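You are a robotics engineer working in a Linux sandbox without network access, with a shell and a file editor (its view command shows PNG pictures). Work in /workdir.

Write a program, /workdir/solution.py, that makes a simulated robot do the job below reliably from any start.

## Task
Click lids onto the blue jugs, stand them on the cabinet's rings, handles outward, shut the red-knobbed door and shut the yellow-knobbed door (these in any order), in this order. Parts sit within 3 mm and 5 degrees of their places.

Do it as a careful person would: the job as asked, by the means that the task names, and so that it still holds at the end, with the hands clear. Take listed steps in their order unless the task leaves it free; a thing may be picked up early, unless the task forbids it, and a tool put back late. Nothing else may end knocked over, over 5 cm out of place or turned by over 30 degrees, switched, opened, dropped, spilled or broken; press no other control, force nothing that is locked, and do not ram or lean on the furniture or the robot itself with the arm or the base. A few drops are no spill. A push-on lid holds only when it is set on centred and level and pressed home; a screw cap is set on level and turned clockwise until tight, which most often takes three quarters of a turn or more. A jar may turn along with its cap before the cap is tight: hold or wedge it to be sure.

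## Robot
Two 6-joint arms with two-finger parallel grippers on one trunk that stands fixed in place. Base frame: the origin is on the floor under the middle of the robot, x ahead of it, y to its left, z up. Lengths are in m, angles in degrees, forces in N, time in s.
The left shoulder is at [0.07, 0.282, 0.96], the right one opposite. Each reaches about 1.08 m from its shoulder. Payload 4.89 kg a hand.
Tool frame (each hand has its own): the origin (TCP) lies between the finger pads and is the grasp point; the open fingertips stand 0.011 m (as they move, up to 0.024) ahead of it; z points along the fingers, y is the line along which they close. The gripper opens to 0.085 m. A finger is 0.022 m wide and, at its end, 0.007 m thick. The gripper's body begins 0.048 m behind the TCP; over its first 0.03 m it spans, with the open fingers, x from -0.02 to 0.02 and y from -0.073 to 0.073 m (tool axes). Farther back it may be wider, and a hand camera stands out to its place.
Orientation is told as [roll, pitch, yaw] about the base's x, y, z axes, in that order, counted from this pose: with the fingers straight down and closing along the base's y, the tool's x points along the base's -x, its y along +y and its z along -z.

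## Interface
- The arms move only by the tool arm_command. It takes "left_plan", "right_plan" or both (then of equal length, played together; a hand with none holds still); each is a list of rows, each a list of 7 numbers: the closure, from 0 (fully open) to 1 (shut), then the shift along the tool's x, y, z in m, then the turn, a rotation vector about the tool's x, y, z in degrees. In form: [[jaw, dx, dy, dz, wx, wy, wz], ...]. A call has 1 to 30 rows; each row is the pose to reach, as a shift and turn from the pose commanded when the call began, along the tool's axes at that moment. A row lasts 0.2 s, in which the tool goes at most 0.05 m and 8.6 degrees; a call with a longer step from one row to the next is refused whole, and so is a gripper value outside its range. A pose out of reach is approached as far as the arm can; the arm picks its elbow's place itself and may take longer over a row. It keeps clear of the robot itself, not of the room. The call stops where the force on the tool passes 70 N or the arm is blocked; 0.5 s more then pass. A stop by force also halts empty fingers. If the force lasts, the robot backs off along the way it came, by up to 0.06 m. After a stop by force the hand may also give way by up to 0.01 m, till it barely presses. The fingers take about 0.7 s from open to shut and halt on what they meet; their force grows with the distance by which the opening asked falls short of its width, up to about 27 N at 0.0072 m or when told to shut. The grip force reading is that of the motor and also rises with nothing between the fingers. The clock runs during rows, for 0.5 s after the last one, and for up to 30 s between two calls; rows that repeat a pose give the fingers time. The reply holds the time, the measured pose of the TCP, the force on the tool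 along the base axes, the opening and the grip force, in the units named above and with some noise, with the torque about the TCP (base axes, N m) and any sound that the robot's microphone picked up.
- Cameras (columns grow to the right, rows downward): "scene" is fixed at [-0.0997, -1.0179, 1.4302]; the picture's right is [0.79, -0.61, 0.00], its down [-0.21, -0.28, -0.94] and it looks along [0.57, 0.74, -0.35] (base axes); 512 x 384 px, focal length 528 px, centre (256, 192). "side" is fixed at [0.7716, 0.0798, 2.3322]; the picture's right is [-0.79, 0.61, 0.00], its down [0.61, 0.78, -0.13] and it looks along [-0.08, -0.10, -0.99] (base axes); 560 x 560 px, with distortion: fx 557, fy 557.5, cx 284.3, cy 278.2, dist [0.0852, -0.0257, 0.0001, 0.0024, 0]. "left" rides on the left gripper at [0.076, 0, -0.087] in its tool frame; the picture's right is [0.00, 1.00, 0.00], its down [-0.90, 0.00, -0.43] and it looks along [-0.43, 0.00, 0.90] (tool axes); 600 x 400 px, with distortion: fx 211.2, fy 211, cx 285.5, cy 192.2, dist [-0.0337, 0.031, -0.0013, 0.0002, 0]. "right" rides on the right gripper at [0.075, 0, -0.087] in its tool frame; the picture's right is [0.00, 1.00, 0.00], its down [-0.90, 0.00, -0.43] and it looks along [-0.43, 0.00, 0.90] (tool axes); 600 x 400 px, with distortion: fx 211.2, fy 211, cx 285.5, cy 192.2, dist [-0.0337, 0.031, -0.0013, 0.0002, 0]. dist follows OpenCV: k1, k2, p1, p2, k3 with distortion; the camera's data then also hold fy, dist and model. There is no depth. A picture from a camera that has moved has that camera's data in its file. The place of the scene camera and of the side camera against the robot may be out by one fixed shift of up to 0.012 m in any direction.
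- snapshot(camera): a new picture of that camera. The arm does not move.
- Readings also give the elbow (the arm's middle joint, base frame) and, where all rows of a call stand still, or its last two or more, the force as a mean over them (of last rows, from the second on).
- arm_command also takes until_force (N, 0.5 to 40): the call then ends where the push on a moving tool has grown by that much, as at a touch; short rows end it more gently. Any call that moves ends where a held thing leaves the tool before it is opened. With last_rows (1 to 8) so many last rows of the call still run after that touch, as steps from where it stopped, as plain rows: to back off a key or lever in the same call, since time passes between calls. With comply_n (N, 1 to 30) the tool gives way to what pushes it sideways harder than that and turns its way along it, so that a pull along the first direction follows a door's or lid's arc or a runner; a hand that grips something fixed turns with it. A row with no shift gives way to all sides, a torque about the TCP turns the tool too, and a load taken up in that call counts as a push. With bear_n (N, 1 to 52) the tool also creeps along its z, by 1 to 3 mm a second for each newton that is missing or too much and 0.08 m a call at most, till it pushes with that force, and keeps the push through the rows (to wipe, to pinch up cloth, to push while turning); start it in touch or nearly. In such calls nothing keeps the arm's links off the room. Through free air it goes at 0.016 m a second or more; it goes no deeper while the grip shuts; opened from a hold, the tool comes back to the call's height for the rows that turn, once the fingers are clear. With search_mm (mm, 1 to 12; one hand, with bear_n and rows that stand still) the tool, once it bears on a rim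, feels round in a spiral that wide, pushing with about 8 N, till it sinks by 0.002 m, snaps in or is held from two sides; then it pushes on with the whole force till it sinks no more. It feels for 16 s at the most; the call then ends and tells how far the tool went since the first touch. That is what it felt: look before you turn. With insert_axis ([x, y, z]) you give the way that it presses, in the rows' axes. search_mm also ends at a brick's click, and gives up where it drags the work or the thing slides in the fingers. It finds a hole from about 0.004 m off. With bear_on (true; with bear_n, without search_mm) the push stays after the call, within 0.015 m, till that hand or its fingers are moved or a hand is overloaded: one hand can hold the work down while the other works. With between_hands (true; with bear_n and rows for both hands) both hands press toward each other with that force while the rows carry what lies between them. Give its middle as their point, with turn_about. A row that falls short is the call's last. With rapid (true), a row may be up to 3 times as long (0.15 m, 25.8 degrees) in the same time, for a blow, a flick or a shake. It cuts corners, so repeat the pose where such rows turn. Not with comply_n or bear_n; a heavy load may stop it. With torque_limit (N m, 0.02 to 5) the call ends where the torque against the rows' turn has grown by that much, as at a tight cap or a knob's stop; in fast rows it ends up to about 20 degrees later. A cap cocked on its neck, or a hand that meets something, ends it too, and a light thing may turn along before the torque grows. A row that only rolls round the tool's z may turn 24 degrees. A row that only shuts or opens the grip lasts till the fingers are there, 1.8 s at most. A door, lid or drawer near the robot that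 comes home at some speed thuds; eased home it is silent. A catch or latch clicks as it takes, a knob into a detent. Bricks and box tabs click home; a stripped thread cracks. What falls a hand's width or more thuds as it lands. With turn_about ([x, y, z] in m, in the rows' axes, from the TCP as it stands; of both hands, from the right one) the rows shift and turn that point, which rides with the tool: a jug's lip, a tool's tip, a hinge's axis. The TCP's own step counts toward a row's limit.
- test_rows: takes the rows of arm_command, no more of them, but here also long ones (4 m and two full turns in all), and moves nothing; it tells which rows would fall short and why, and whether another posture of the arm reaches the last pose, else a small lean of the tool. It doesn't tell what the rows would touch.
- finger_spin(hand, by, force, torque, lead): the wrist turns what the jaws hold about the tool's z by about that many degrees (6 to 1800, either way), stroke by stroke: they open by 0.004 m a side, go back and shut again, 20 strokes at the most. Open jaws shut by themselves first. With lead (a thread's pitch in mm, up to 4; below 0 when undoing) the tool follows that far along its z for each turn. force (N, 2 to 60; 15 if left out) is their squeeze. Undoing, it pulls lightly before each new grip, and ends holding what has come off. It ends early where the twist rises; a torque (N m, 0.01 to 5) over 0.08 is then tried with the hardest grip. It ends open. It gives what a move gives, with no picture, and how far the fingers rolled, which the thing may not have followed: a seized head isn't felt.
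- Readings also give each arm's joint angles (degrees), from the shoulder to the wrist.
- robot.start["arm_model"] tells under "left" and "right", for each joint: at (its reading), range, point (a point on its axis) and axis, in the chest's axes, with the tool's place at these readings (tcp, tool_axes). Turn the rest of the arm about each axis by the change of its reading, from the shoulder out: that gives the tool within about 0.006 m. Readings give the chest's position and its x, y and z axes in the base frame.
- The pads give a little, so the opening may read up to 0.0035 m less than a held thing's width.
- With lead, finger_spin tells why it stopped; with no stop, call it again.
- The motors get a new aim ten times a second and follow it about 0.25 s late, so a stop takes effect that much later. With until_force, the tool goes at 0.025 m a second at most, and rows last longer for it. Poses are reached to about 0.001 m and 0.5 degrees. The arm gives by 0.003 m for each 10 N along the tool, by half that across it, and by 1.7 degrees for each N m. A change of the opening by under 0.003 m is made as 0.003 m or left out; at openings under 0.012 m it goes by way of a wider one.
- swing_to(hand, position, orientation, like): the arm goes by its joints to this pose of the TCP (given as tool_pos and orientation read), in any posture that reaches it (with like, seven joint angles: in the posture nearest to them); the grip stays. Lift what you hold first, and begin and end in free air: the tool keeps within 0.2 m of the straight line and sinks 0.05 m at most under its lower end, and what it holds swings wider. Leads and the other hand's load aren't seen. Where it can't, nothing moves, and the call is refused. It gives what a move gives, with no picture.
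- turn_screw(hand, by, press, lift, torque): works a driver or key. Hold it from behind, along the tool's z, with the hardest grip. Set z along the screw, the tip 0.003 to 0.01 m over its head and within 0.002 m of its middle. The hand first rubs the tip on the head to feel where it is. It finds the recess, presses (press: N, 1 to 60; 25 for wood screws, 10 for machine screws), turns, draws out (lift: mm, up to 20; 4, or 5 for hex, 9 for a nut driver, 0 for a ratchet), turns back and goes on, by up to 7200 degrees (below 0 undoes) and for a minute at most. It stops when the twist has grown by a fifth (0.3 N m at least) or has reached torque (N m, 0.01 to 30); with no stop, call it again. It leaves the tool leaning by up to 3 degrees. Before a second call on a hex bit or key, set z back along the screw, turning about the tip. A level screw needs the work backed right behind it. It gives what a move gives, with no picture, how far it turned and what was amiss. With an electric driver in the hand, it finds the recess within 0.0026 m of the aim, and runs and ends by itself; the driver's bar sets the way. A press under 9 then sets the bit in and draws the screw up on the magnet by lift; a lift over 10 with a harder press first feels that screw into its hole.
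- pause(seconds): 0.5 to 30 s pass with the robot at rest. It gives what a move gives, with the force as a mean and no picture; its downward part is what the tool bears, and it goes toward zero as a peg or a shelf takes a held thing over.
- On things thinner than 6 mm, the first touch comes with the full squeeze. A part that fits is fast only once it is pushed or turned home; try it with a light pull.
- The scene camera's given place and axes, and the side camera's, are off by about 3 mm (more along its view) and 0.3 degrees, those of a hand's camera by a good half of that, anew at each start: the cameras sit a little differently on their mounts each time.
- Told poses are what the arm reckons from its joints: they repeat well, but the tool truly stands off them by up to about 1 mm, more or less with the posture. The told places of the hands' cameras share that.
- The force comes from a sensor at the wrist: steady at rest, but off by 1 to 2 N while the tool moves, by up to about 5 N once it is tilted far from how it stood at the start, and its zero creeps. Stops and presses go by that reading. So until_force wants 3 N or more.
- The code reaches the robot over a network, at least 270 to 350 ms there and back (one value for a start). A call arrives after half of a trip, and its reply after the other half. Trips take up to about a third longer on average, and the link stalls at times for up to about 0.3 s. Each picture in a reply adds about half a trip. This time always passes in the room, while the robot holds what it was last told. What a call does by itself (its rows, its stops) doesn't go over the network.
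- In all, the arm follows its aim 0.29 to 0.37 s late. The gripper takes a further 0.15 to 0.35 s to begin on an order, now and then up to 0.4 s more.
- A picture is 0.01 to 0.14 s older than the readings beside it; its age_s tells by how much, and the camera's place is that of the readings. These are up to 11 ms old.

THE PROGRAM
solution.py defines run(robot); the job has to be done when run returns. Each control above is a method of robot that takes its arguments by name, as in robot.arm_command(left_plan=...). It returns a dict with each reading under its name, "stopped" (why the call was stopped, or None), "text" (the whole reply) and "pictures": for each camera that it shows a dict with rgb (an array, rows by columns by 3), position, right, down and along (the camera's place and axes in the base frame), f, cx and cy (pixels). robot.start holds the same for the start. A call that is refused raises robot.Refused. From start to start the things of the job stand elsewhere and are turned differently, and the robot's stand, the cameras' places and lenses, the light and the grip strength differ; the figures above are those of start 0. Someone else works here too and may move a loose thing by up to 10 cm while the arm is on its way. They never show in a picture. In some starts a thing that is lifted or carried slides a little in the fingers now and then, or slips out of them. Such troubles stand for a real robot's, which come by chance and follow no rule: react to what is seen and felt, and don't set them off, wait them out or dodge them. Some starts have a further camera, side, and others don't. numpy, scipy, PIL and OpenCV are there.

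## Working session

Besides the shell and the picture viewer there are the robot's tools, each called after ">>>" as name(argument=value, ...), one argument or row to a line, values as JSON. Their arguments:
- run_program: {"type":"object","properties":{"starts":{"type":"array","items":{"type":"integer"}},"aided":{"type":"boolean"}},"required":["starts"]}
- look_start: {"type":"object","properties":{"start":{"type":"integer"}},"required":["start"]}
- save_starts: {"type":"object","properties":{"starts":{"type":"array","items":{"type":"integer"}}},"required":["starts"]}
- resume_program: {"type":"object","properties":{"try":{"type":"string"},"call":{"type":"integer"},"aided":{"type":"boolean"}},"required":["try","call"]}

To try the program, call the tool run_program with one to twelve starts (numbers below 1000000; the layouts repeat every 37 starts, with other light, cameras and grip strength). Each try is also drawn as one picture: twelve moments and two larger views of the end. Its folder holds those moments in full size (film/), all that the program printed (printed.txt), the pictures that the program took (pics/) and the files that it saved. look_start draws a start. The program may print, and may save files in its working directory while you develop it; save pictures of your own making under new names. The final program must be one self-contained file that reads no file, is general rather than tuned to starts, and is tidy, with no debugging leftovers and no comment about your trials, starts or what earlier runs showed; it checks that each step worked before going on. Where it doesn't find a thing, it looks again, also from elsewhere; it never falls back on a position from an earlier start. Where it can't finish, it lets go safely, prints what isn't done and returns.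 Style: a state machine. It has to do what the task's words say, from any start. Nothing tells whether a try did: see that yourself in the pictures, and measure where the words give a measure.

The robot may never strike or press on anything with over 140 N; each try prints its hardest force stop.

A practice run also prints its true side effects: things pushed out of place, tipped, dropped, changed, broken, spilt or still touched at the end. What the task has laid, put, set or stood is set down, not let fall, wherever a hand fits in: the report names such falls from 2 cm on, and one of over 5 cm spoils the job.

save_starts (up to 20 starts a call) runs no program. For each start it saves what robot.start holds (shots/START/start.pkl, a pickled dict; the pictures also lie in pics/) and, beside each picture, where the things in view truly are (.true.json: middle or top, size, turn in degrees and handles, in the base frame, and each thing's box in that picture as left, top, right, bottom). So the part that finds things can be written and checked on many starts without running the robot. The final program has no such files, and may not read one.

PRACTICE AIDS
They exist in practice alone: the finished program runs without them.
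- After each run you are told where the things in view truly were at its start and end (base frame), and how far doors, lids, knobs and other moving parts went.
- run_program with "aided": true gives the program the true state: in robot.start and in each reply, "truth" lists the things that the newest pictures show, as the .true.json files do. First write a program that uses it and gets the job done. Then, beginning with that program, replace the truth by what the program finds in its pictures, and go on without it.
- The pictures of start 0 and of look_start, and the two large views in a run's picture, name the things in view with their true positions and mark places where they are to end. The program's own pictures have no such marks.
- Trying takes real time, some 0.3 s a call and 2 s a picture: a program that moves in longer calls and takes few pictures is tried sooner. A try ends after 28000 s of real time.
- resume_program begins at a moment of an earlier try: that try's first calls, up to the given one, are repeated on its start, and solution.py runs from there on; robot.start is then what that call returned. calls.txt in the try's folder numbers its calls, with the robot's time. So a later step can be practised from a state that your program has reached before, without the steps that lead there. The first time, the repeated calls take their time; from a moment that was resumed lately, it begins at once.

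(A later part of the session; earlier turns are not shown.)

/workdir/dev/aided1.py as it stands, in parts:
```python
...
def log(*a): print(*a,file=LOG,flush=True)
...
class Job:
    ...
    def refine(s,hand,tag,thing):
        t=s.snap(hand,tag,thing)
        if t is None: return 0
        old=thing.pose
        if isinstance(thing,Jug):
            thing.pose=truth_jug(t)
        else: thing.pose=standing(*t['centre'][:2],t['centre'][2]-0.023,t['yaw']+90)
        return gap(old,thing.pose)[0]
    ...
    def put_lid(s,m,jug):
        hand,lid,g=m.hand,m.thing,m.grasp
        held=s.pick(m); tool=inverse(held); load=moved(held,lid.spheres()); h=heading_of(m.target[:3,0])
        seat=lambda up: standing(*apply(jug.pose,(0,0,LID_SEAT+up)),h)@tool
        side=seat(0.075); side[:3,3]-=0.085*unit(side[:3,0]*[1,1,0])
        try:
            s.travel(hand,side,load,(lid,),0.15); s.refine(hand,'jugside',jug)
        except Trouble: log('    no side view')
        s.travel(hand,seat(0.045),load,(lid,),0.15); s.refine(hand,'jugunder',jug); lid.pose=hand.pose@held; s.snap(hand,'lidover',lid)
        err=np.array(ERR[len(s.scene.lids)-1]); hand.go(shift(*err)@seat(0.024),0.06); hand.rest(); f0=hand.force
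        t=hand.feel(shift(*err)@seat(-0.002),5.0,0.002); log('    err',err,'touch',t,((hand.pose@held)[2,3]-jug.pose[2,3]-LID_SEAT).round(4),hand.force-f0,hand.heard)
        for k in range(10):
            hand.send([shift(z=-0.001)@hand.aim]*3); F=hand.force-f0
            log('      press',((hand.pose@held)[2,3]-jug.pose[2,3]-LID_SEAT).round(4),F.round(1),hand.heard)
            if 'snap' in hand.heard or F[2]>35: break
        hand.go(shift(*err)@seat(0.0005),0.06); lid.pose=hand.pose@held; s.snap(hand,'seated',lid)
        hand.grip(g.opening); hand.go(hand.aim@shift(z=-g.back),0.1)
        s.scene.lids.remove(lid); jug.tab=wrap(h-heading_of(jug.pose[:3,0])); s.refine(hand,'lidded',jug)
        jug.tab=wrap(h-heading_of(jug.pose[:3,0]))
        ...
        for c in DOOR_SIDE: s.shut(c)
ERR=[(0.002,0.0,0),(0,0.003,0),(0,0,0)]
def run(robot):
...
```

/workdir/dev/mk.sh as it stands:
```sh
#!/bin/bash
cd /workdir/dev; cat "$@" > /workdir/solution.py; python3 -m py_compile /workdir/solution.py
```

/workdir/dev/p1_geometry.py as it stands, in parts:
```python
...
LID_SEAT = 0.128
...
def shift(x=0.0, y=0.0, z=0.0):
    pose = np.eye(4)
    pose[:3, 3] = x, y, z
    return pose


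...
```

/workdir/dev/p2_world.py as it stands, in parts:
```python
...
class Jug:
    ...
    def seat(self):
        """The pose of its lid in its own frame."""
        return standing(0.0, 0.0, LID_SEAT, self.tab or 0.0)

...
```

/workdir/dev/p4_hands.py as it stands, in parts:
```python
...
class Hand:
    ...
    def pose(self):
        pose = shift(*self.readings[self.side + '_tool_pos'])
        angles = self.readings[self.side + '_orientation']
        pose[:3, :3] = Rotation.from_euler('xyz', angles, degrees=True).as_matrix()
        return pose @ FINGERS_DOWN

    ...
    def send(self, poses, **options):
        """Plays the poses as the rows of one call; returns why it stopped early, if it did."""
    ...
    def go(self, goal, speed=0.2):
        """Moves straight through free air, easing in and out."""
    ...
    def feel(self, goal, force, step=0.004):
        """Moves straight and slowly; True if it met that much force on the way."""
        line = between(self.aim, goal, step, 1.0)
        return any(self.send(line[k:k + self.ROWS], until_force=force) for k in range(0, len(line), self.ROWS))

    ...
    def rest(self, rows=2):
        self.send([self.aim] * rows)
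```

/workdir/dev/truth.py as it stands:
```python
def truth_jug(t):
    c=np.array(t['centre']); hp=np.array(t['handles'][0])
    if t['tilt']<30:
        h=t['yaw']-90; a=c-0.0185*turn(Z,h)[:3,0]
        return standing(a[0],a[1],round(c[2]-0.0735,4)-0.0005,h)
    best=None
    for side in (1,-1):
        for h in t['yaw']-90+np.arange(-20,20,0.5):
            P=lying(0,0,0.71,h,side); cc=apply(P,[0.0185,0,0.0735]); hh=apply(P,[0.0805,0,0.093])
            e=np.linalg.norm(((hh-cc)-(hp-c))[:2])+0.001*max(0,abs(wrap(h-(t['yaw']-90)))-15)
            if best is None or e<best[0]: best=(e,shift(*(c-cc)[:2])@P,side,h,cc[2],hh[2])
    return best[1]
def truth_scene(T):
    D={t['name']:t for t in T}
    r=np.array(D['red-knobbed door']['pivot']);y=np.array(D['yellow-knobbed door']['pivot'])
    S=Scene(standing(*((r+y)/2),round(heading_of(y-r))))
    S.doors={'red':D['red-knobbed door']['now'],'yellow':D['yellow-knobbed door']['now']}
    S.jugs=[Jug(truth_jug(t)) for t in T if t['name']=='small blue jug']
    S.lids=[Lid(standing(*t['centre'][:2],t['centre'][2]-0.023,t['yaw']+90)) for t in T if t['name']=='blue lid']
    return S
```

```bash
cd /workdir/dev; python3 - <<'E'
s=open('aided1.py').read()
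a=s.index("        err=np.array(ERR"); b=s.index("        for k in range(10):")
s=s[:a]+'''        for err in (ERR[len(s.scene.lids)-1],(0,0,0),(0.001,0.001,0),(-0.001,-0.001,0)):
            err=np.array(err); hand.go(shift(*err)@seat(0.024),0.06); hand.rest(); f0=hand.force
            t=hand.feel(shift(*err)@seat(-0.002),4.0,0.002); up=(hand.pose@held)[2,3]-jug.pose[2,3]-LID_SEAT
            log('    err',err,'touch',t,up.round(4),(hand.force-f0).round(1),s.readings[hand.side+'_ft_torque'],hand.heard)
            if up<0.008: break
            hand.go(seat(0.03),0.06); s.refine(hand,'again',jug)
'''+s[b:]
s=s.replace("for k in range(10):\n            hand.send([shift(z=-0.001)@hand.aim]*3)","for k in range(8):\n            hand.send([shift(z=-0.003)@hand.aim]*3)")
s=s.replace("ERR=[(0.002,0.0,0),(0,0.003,0),(0,0,0)]","ERR=[(0.002,0.0,0),(0,-0.002,0),(0,0.0015,0)]")
open('aided1.py','w').write(s)
E
./mk.sh p1_*.py p2_*.py p3_*.py p4_*.py truth.py aided1.py
```

```text
(no output)
```

>>> run_program(
  starts=[2,13,16,1],
  aided=true,
)

```text
start 2: the program ran to its end; ended at 428 s after 206 calls; force stops 0; side effects: blue jug is still touched; blue jug does not stay where it was left; blue jug lid does not stay where it was left; picture: runs/006_start2/film.png
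truly, at the start (base frame, m): small blue jug middle [0.592, 0.366, 0.796], turned 121.0 degrees; small blue jug middle [0.413, 0.25, 0.796], turned 150.0 degrees; small blue jug middle [0.977, -0.262, 0.796], turned -25.0 degrees; blue lid middle [0.542, 0.062, 0.745], turned 128.0 degrees; blue lid middle [0.663, 0.005, 0.745], turned -35.0 degrees; blue lid middle [0.751, -0.083, 0.745], turned 5.0 degrees; red-knobbed door middle [0.526, 0.186, 0.851], turned to 112.0 degrees (shut 0.0, open 120.0); yellow-knobbed door middle [0.843, -0.131, 0.851], turned to 112.0 degrees (shut 0.0, open 120.0); jug cabinet middle [0.8, 0.142, 0.849], turned -45.0 degrees; plastic cup middle [0.799, 0.488, 0.76], turned -55.0 degrees
truly, at the end (base frame, m): small blue jug middle [0.877, 0.062, 0.805], turned -45.0 degrees; small blue jug middle [0.75, 0.094, 0.806], turned -46.0 degrees; small blue jug middle [0.977, -0.261, 0.795], turned -26.0 degrees; blue lid middle [0.89, 0.074, 0.883], turned -35.0 degrees; blue lid middle [0.803, 0.145, 0.836], turned 146.0 degrees; blue lid middle [0.985, -0.245, 0.873], turned 90.0 degrees; red-knobbed door middle [0.527, 0.186, 0.851], turned to 112.0 degrees (shut 0.0, open 120.0); yellow-knobbed door middle [0.843, -0.131, 0.851], turned to 112.0 degrees (shut 0.0, open 120.0); jug cabinet middle [0.8, 0.143, 0.849], turned -45.0 degrees; pine board middle [0.739, 0.081, 0.722], turned -45.0 degrees; bottle cap middle [1.018, 0.325, 0.918], turned -45.0 degrees; cordial bottle middle [1.018, 0.325, 0.816], turned -45.0 degrees; tumbler middle [0.926, 0.417, 0.756], turned -135.0 degrees; teal gift box back wall middle [0.769, 0.111, 0.453], turned to 0.0 degrees (shut 90.0, open 0.0); plastic cup middle [0.799, 0.488, 0.76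], turned -55.0 degrees; teal gift box middle [0.709, 0.051, 0.453], turned -45.0 degrees
truly, parts that move: red-knobbed door turns from 0 (shut) to 120 (open) degrees: 112 at the start, 112 to 112 on the way, 112 at the end; yellow-knobbed door turns from 0 (shut) to 120 (open) degrees: 112 at the start, 112 to 112 on the way, 112 at the end; teal gift box left front ear turns from 90 (shut) to 0 (open) degrees: 0 at the start, 0 to 0 on the way, 0 at the end; teal gift box left outer wall turns from 90 (shut) to 0 (open) degrees: 0 at the start, 0 to 0 on the way, 0 at the end; teal gift box left wall top turns from 90 (shut) to 0 (open) degrees: 0 at the start, 0 to 0 on the way, 0 at the end; teal gift box left inner wall turns from 90 (shut) to 0 (open) degrees: 0 at the start, 0 to 0 on the way, 0 at the end; teal gift box front wall turns from 90 (shut) to 0 (open) degrees: 0 at the start, 0 to 0 on the way, 0 at the end; teal gift box back wall turns from 90 (shut) to 0 (open) degrees: 0 at the start, 0 to 0 on the way, 0 at the end

start 13: the program ran to its end; ended at 663 s after 327 calls; force stops 0; side effects: none; picture: runs/006_start13/film.png
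truly, at the start (base frame, m): small blue jug middle [0.62, 0.31, 0.796], turned 96.0 degrees; small blue jug middle [0.345, 0.31, 0.744], turned -112.0 degrees; small blue jug middle [1.055, -0.258, 0.796], turned -163.0 degrees; blue lid middle [0.645, 0.023, 0.745], turned -75.0 degrees; blue lid middle [0.733, -0.066, 0.745], turned -35.0 degrees; blue lid middle [0.822, -0.154, 0.745], turned 5.0 degrees; red-knobbed door middle [0.597, 0.115, 0.851], turned to 112.0 degrees (shut 0.0, open 120.0); yellow-knobbed door middle [0.914, -0.202, 0.851], turned to 112.0 degrees (shut 0.0, open 120.0); jug cabinet middle [0.871, 0.072, 0.849], turned -45.0 degrees
truly, at the end (base frame, m): small blue jug middle [0.789, 0.15, 0.806], turned -46.0 degrees; small blue jug middle [0.948, -0.009, 0.806], turned -45.0 degrees; small blue jug middle [0.869, 0.07, 0.806], turned -45.0 degrees; blue lid middle [0.802, 0.162, 0.883], turned 148.0 degrees; blue lid middle [0.882, 0.083, 0.883], turned 49.0 degrees; blue lid middle [0.96, 0.003, 0.883], turned 41.0 degrees; red-knobbed door middle [0.746, 0.076, 0.851], turned to 0.0 degrees (shut 0.0, open 120.0); yellow-knobbed door middle [0.874, -0.052, 0.851], turned to -0.0 degrees (shut 0.0, open 120.0); jug cabinet middle [0.871, 0.073, 0.849], turned -45.0 degrees; pine board middle [0.81, 0.011, 0.722], turned -45.0 degrees; bottle cap middle [1.089, 0.255, 0.918], turned -45.0 degrees
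truly, parts that move: red-knobbed door turns from 0 (shut) to 120 (open) degrees: 112 at the start, 0 to 112 on the way, 0 at the end; yellow-knobbed door turns from 0 (shut) to 120 (open) degrees: 112 at the start, 0 to 112 on the way, -0 at the end; teal gift box left outer wall turns from 90 (shut) to 0 (open) degrees: 0 at the start, 0 to 0 on the way, 0 at the end; teal gift box left front ear turns from 90 (shut) to 0 (open) degrees: 0 at the start, 0 to 0 on the way, 0 at the end; teal gift box left wall top turns from 90 (shut) to 0 (open) degrees: 0 at the start, 0 to 0 on the way, 0 at the end; teal gift box left inner wall turns from 90 (shut) to 0 (open) degrees: 0 at the start, 0 to 0 on the way, 0 at the end; teal gift box front wall turns from 90 (shut) to 0 (open) degrees: 0 at the start, 0 to 0 on the way, 0 at the end; teal gift box back wall turns from 90 (shut) to 0 (open) degrees: 0 at the start, 0 to 0 on the way, 0 at the end

start 16: the program ran to its end; ended at 148 s after 78 calls; force stops 0; side effects: none; picture: runs/006_start16/film.png
truly, at the start (base frame, m): small blue jug middle [0.836, 0.354, 0.796], turned -13.0 degrees; small blue jug middle [0.742, 0.479, 0.744], turned -171.0 degrees; small blue jug middle [0.799, -0.378, 0.796], turned -107.0 degrees; blue lid middle [0.909, 0.197, 0.745], turned 118.0 degrees; blue lid middle [0.672, -0.065, 0.745], turned -80.0 degrees; blue lid middle [0.672, -0.19, 0.745], turned -40.0 degrees; red-knobbed door middle [0.703, 0.159, 0.851], turned to 112.0 degrees (shut 0.0, open 120.0); yellow-knobbed door middle [0.703, -0.289, 0.851], turned to 112.0 degrees (shut 0.0, open 120.0)
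truly, at the end (base frame, m): small blue jug middle [0.812, 0.465, 0.762], turned -8.0 degrees; small blue jug middle [0.724, 0.48, 0.744], turned -165.0 degrees; small blue jug middle [0.799, -0.378, 0.796], turned -107.0 degrees; blue lid middle [0.83, 0.541, 0.757], turned 8.0 degrees; blue lid middle [0.723, -0.106, 0.745], turned -80.0 degrees; blue lid middle [0.816, -0.384, 0.873], turned -50.0 degrees; red-knobbed door middle [0.703, 0.159, 0.851], turned to 112.0 degrees (shut 0.0, open 120.0); yellow-knobbed door middle [0.703, -0.289, 0.851], turned to 112.0 degrees (shut 0.0, open 120.0); jug cabinet middle [0.866, -0.065, 0.849], turned -90.0 degrees; pine board middle [0.78, -0.065, 0.722], turned -90.0 degrees; kitchen scale tare button middle [1.164, -0.34, 0.729], slid to -0.0 (shut 0.0, open 0.002)
truly, parts that move: red-knobbed door turns from 0 (shut) to 120 (open) degrees: 112 at the start, 112 to 112 on the way, 112 at the end; yellow-knobbed door turns from 0 (shut) to 120 (open) degrees: 112 at the start, 112 to 112 on the way, 112 at the end; teal gift box front wall turns from 90 (shut) to 0 (open) degrees: 0 at the start, 0 to 0 on the way, 0 at the end; kitchen scale tare button slides from 0 (shut) to 2 (open) mm: -0 at the start, -0 to -0 on the way, -0 at the end

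start 1: the program ran to its end; ended at 619 s after 326 calls; force stops 0; side effects: none; picture: runs/006_start1/film.png
truly, at the start (base frame, m): small blue jug middle [0.616, 0.329, 0.796], turned -151.0 degrees; small blue jug middle [0.487, 0.227, 0.796], turned 12.0 degrees; small blue jug middle [1.085, -0.301, 0.796], turned 131.0 degrees; blue lid middle [0.61, -0.013, 0.745], turned -75.0 degrees; blue lid middle [0.698, -0.101, 0.745], turned -35.0 degrees; blue lid middle [0.786, -0.19, 0.745], turned 5.0 degrees; red-knobbed door middle [0.562, 0.079, 0.851], turned to 112.0 degrees (shut 0.0, open 120.0); yellow-knobbed door middle [0.879, -0.237, 0.851], turned to 112.0 degrees (shut 0.0, open 120.0); jug cabinet middle [0.835, 0.036, 0.849], turned -45.0 degrees
truly, at the end (base frame, m): small blue jug middle [0.912, -0.045, 0.806], turned -45.0 degrees; small blue jug middle [0.753, 0.114, 0.806], turned -45.0 degrees; small blue jug middle [0.833, 0.034, 0.806], turned -45.0 degrees; blue lid middle [0.925, -0.032, 0.883], turned 36.0 degrees; blue lid middle [0.766, 0.127, 0.883], turned -86.0 degrees; blue lid middle [0.846, 0.046, 0.883], turned 171.0 degrees; red-knobbed door middle [0.711, 0.04, 0.851], turned to 0.0 degrees (shut 0.0, open 120.0); yellow-knobbed door middle [0.839, -0.088, 0.851], turned to -0.0 degrees (shut 0.0, open 120.0); jug cabinet middle [0.836, 0.036, 0.849], turned -45.0 degrees; pine board middle [0.774, -0.025, 0.722], turned -45.0 degrees; bottle cap middle [1.054, 0.219, 0.918], turned -45.0 degrees
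truly, parts that move: red-knobbed door turns from 0 (shut) to 120 (open) degrees: 112 at the start, 0 to 112 on the way, 0 at the end; yellow-knobbed door turns from 0 (shut) to 120 (open) degrees: 112 at the start, 0 to 112 on the way, -0 at the end; teal gift box left front ear turns from 90 (shut) to 0 (open) degrees: 0 at the start, 0 to 0 on the way, 0 at the end; teal gift box front wall turns from 90 (shut) to 0 (open) degrees: 0 at the start, 0 to 0 on the way, 0 at the end; teal gift box left back ear turns from 90 (shut) to 0 (open) degrees: 0 at the start, 0 to 0 on the way, 0 at the end; teal gift box back wall turns from 90 (shut) to 0 (open) degrees: 0 at the start, 0 to 0 on the way, 0 at the end; teal gift box right outer wall turns from 90 (shut) to 0 (open) degrees: 0 at the start, 0 to 0 on the way, 0 at the end; teal gift box right back ear turns from 90 (shut) to 0 (open) degrees: 0 at the start, 0 to 0 on the way, 0 at the end
```

```bash
cd /workdir; sq(){ sed -E 's/ +/ /g; s/\. / /g; s/-0 /0 /g; s/\.\]/]/g; s/ F \[.*//' ; }; echo S16; cat runs/006_start16/log.txt | sq | cut -c1-130; echo S2; tail -14 runs/006_start2/log.txt | sq | cut -c1-150; grep -h "err\|snap" runs/006_start{1,2,13}/log.txt | sq | cut -c1-110
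```

```text
S16
LID l tab/0>0(-0.44,0.05,-70)c1.1
 top t=15 off [0 0 0] dyaw 0 tilt 0 w 0.0399
 pre t=23 off [0 0 0] dyaw 0 tilt 0 w 0.0399
 closed t=31 off [0 0 0] dyaw 0 tilt 0 w 0.012
 lifted t=33 off [ 0 0 -0] dyaw 0 tilt 0 w 0.012
 jugside t=40 off [0 0 0] [0 0 -0] dyaw 0 tilt 0 w 0.012
 jugunder t=42 off [0 0 0] [0 0 -0] dyaw 0 tilt 0 w 0.012
 lidover t=42 off [0 0 -0] dyaw 0 tilt 0 w 0.012
 err [0 0.0015 0 ] touch True 0.0181 [ 0.1 -0.1 0.8] [0.08, -0.04, -0.01] 
 again t=50 off [0 0 0] [0 0 -0] dyaw 0 tilt 0 w 0.012
 err [0 0 0] touch True 0.0006 [-0.8 -0.4 0.4] [-0.01, -0.04, -0.01] 
 press 0.0005 [-1.1 -0.1 5.6] 
 press 0.0003 [-1.7 0.2 10.6] 
 press 0.0001 [-1.1 1.1 15.8] 
 press -0.0007 [-3.2 0.6 18.8] heard: snap
 seated t=65 off [0 0 -0] dyaw 0 tilt 0 w 0.012
 lidded t=69 off [-24 111 -34] [-60 190 -16] dyaw 5 tilt 86 w 0.0399
LID r tab/0>0(0.32,0.03,90)c0.8
 top t=86 off [0 0 0] dyaw 0 tilt 0 w 0.0405
 pre t=88 off [ 51 -41 0] dyaw 0 tilt 0 w 0.0405
TROUBLE moved
LID r tab/15>15(0.32,0.03,130)c1.3
 top t=94 off [0 0 0] dyaw 0 tilt 0 w 0.0405
 pre t=97 off [0 0 0] dyaw 0 tilt 0 w 0.0405
 closed t=104 off [0 0 0] dyaw 0 tilt 0 w 0.012
 lifted t=106 off [0 0 0] dyaw 0 tilt 0 w 0.012
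 jugside t=118 off [0 0 0] [-1 0 -0] dyaw 0 tilt 0 w 0.012
 jugunder t=120 off [0 0 0] [-1 0 -0] dyaw 0 tilt 0 w 0.012
 lidover t=120 off [0 -1 1] dyaw 0 tilt 0 w 0.012
 err [ 0 -0.002 0 ] touch True 0.0188 [-0.1 -0.3 0.7] [-0.06, 0.03, -0.01] 
 again t=128 off [0 0 0] [-1 0 -0] dyaw 0 tilt 0 w 0.012
 err [0 0 0] touch True 0.0008 [ 0 -0.2 1.3] [-0.07, 0.04, 0.0] 
 press 0.0006 [-0.1 -0.9 5.8] 
 press 0.0005 [-1 0 11.7] 
 press 0.0003 [-0.4 0.7 16.9] 
 press -0.0007 [-1.9 0.6 21.1] heard: snap
 seated t=143 off [0 -1 -0] dyaw 0 tilt 0 w 0.012
 lidded t=148 off [0 0 0] [ 0 -1 -0] dyaw 0 tilt 0 w 0.0399
STUCK
S2
 lifted t=356 off [ 0 0 -0] [0 0 0] dyaw 0 tilt 0 w 0.012
 over t=372 off [0 1 -0] [ 1 0 -1] dyaw 0 tilt 0 w 0.012
 down True 0.0002
 down t=376 off [0 0 0] [ 0 0 -0] dyaw 0 tilt 0 w 0.012
 left t=380 off [0 0 1] [0 0 0] dyaw 0 tilt 0 w 0.04
 after t=382 off [0 0 0] [0 0 -0] dyaw 0 tilt 0 w 0.04
MOVE r shelve/65>65(-0.00,0.09,-90)c1.9
 top t=400 off [0 0 0] [0 0 -0] dyaw 0 tilt 0 w 0.0428
 pre t=406 off [0 0 0] [0 0 -0] dyaw 0 tilt 0 w 0.0428
 closed t=414 off [0 0 0] [0 0 -0] dyaw 0 tilt 0 w 0.0208
 lifted t=416 off [-10 -10 -18] [-5 -5 -4] dyaw 0 tilt 14 w 0.0212
 over t=419 off [ -6 -4 -12] [-3 -2 -5] dyaw 0 tilt 7 w 0.0212
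TROUBLE the right arm fell short of a pose
[('small blue jug', [0.877, 0.062, 0.805], 0), ('small blue jug', [0.75, 0.095, 0.806], 55), ('small blue jug', [0.977, -0.261, 0.795], 0), ('blue lid
 err [0 0.0015 0 ] touch True 0.0008 [-0.6 -0.2 1.5] [0.08, 0.05, 0.01] 
 press -0.0007 [-2.9 -3.3 23.1] heard: snap
 err [ 0 -0.002 0 ] touch True 0.0233 [ 0.4 -0.4 -0.2] [0.0, -0.05, 0.0] 
 err [0 0 0] touch True 0.0062 [0.6 0.2 0.9] [-0.01, -0.03, -0.01] 
 press 0.0047 [-0.6 -1.8 19.2] heard: snap
 err [0.002 0 0 ] touch True 0.0185 [-0.3 0.4 0.4] [-0.06, -0.08, -0.01] 
 err [0 0 0] touch False 0.0006 [-1 -1 3.6] [-0.04, -0.15, 0.01] 
 press -0.0006 [-1.6 0 19.5] heard: snap
 err [0 0.0015 0 ] touch True 0.0009 [-0.3 0 1.3] [-0.11, -0.01, -0.03] 
 press -0.0008 [-1.2 -1.7 17.1] heard: snap
 err [ 0 -0.002 0 ] touch True 0.0187 [0.6 0.2 0.1] [-0.07, 0.02, 0.02] 
 err [0 0 0] touch True 0.0006 [-0.7 0.5 0.5] [-0.04, -0.09, 0.01] 
 press -0.0006 [-2.3 -2.5 22.3] heard: snap
 err [0.002 0 0 ] touch True 0.0217 [-0.6 0 0.3] [-0.08, -0.05, 0.0] 
 err [0 0 0] touch True 0.0037 [-0.3 -0.2 1.8] [-0.12, -0.09, -0.02] 
 press 0.002 [-1.3 -0.7 21.6] heard: snap
 err [0 0.0015 0 ] touch True 0.0184 [-0.4 0 2.4] [-0.06, 0.17, 0.02] 
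 err [0 0 0] touch True 0.0007 [-0.1 0.4 0.9] [-0.11, 0.09, 0.02] 
 press -0.0007 [-1.1 -1.5 18 ] heard: snap
 err [ 0 -0.002 0 ] touch True 0.019 [ 0.2 -0.6 1.1] [-0.05, 0.31, 0.09] 
 err [0 0 0] touch True 0.0008 [ 0.2 -0.3 0.3] [-0.12, 0.3, 0.08] 
 press -0.0008 [-2.1 -0.2 20.1] heard: snap
 err [0.002 0 0 ] touch True 0.0008 [-0.1 -0.3 0.6] [-0.01, 0.02, -0.01] 
 press -0.0007 [-1.2 -2.2 21 ] heard: snap
```

```bash
cd /workdir/dev; ls -la; wc -l *.py
```

```text
total 8736
drwxr-xr-x 2 agent agent    4096 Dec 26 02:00 .
drwxr-xr-x 8 agent agent    4096 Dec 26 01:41 ..
-rw-r--r-- 1 agent agent   10158 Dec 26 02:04 aided1.py
-rw-r--r-- 1 agent agent    3441 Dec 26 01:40 base.py
-rw-r--r-- 1 agent agent     998 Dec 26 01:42 cam.py
-rw-r--r-- 1 agent agent     339 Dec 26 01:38 common.py
-rw-r--r-- 1 agent agent    1774 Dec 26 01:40 exp1.py
-rw-r--r-- 1 agent agent    2151 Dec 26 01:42 exp2.py
-rw-r--r-- 1 agent agent     155 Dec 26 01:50 lib.py
-rw-r--r-- 1 agent agent 3041556 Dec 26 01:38 m_scene.png
-rw-r--r-- 1 agent agent 4738497 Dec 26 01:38 m_side.png
-rwxr-xr-x 1 agent agent     105 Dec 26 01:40 mk.sh
-rw-r--r-- 1 agent agent    1632 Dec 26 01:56 o1.txt
-rw-r--r-- 1 agent agent    2634 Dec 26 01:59 o2.txt
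-rw-r--r-- 1 agent agent    1850 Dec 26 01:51 offplan.py
-rw-r--r-- 1 agent agent    5089 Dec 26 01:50 p1_geometry.py
-rw-r--r-- 1 agent agent   17085 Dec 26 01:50 p2_world.py
-rw-r--r-- 1 agent agent   13036 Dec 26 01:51 p3_plans.py
-rw-r--r-- 1 agent agent    3735 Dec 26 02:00 p4_hands.py
-rw-r--r-- 1 agent agent 1038927 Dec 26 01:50 t.png
-rw-r--r-- 1 agent agent    1095 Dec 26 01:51 truth.py
-rw-r--r-- 1 agent agent     546 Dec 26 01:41 view.py
  150 aided1.py
   57 base.py
   17 cam.py
    8 common.py
   28 exp1.py
   36 exp2.py
    3 lib.py
   34 offplan.py
  156 p1_geometry.py
  374 p2_world.py
  246 p3_plans.py
   85 p4_hands.py
   20 truth.py
    8 view.py
 1222 total
```

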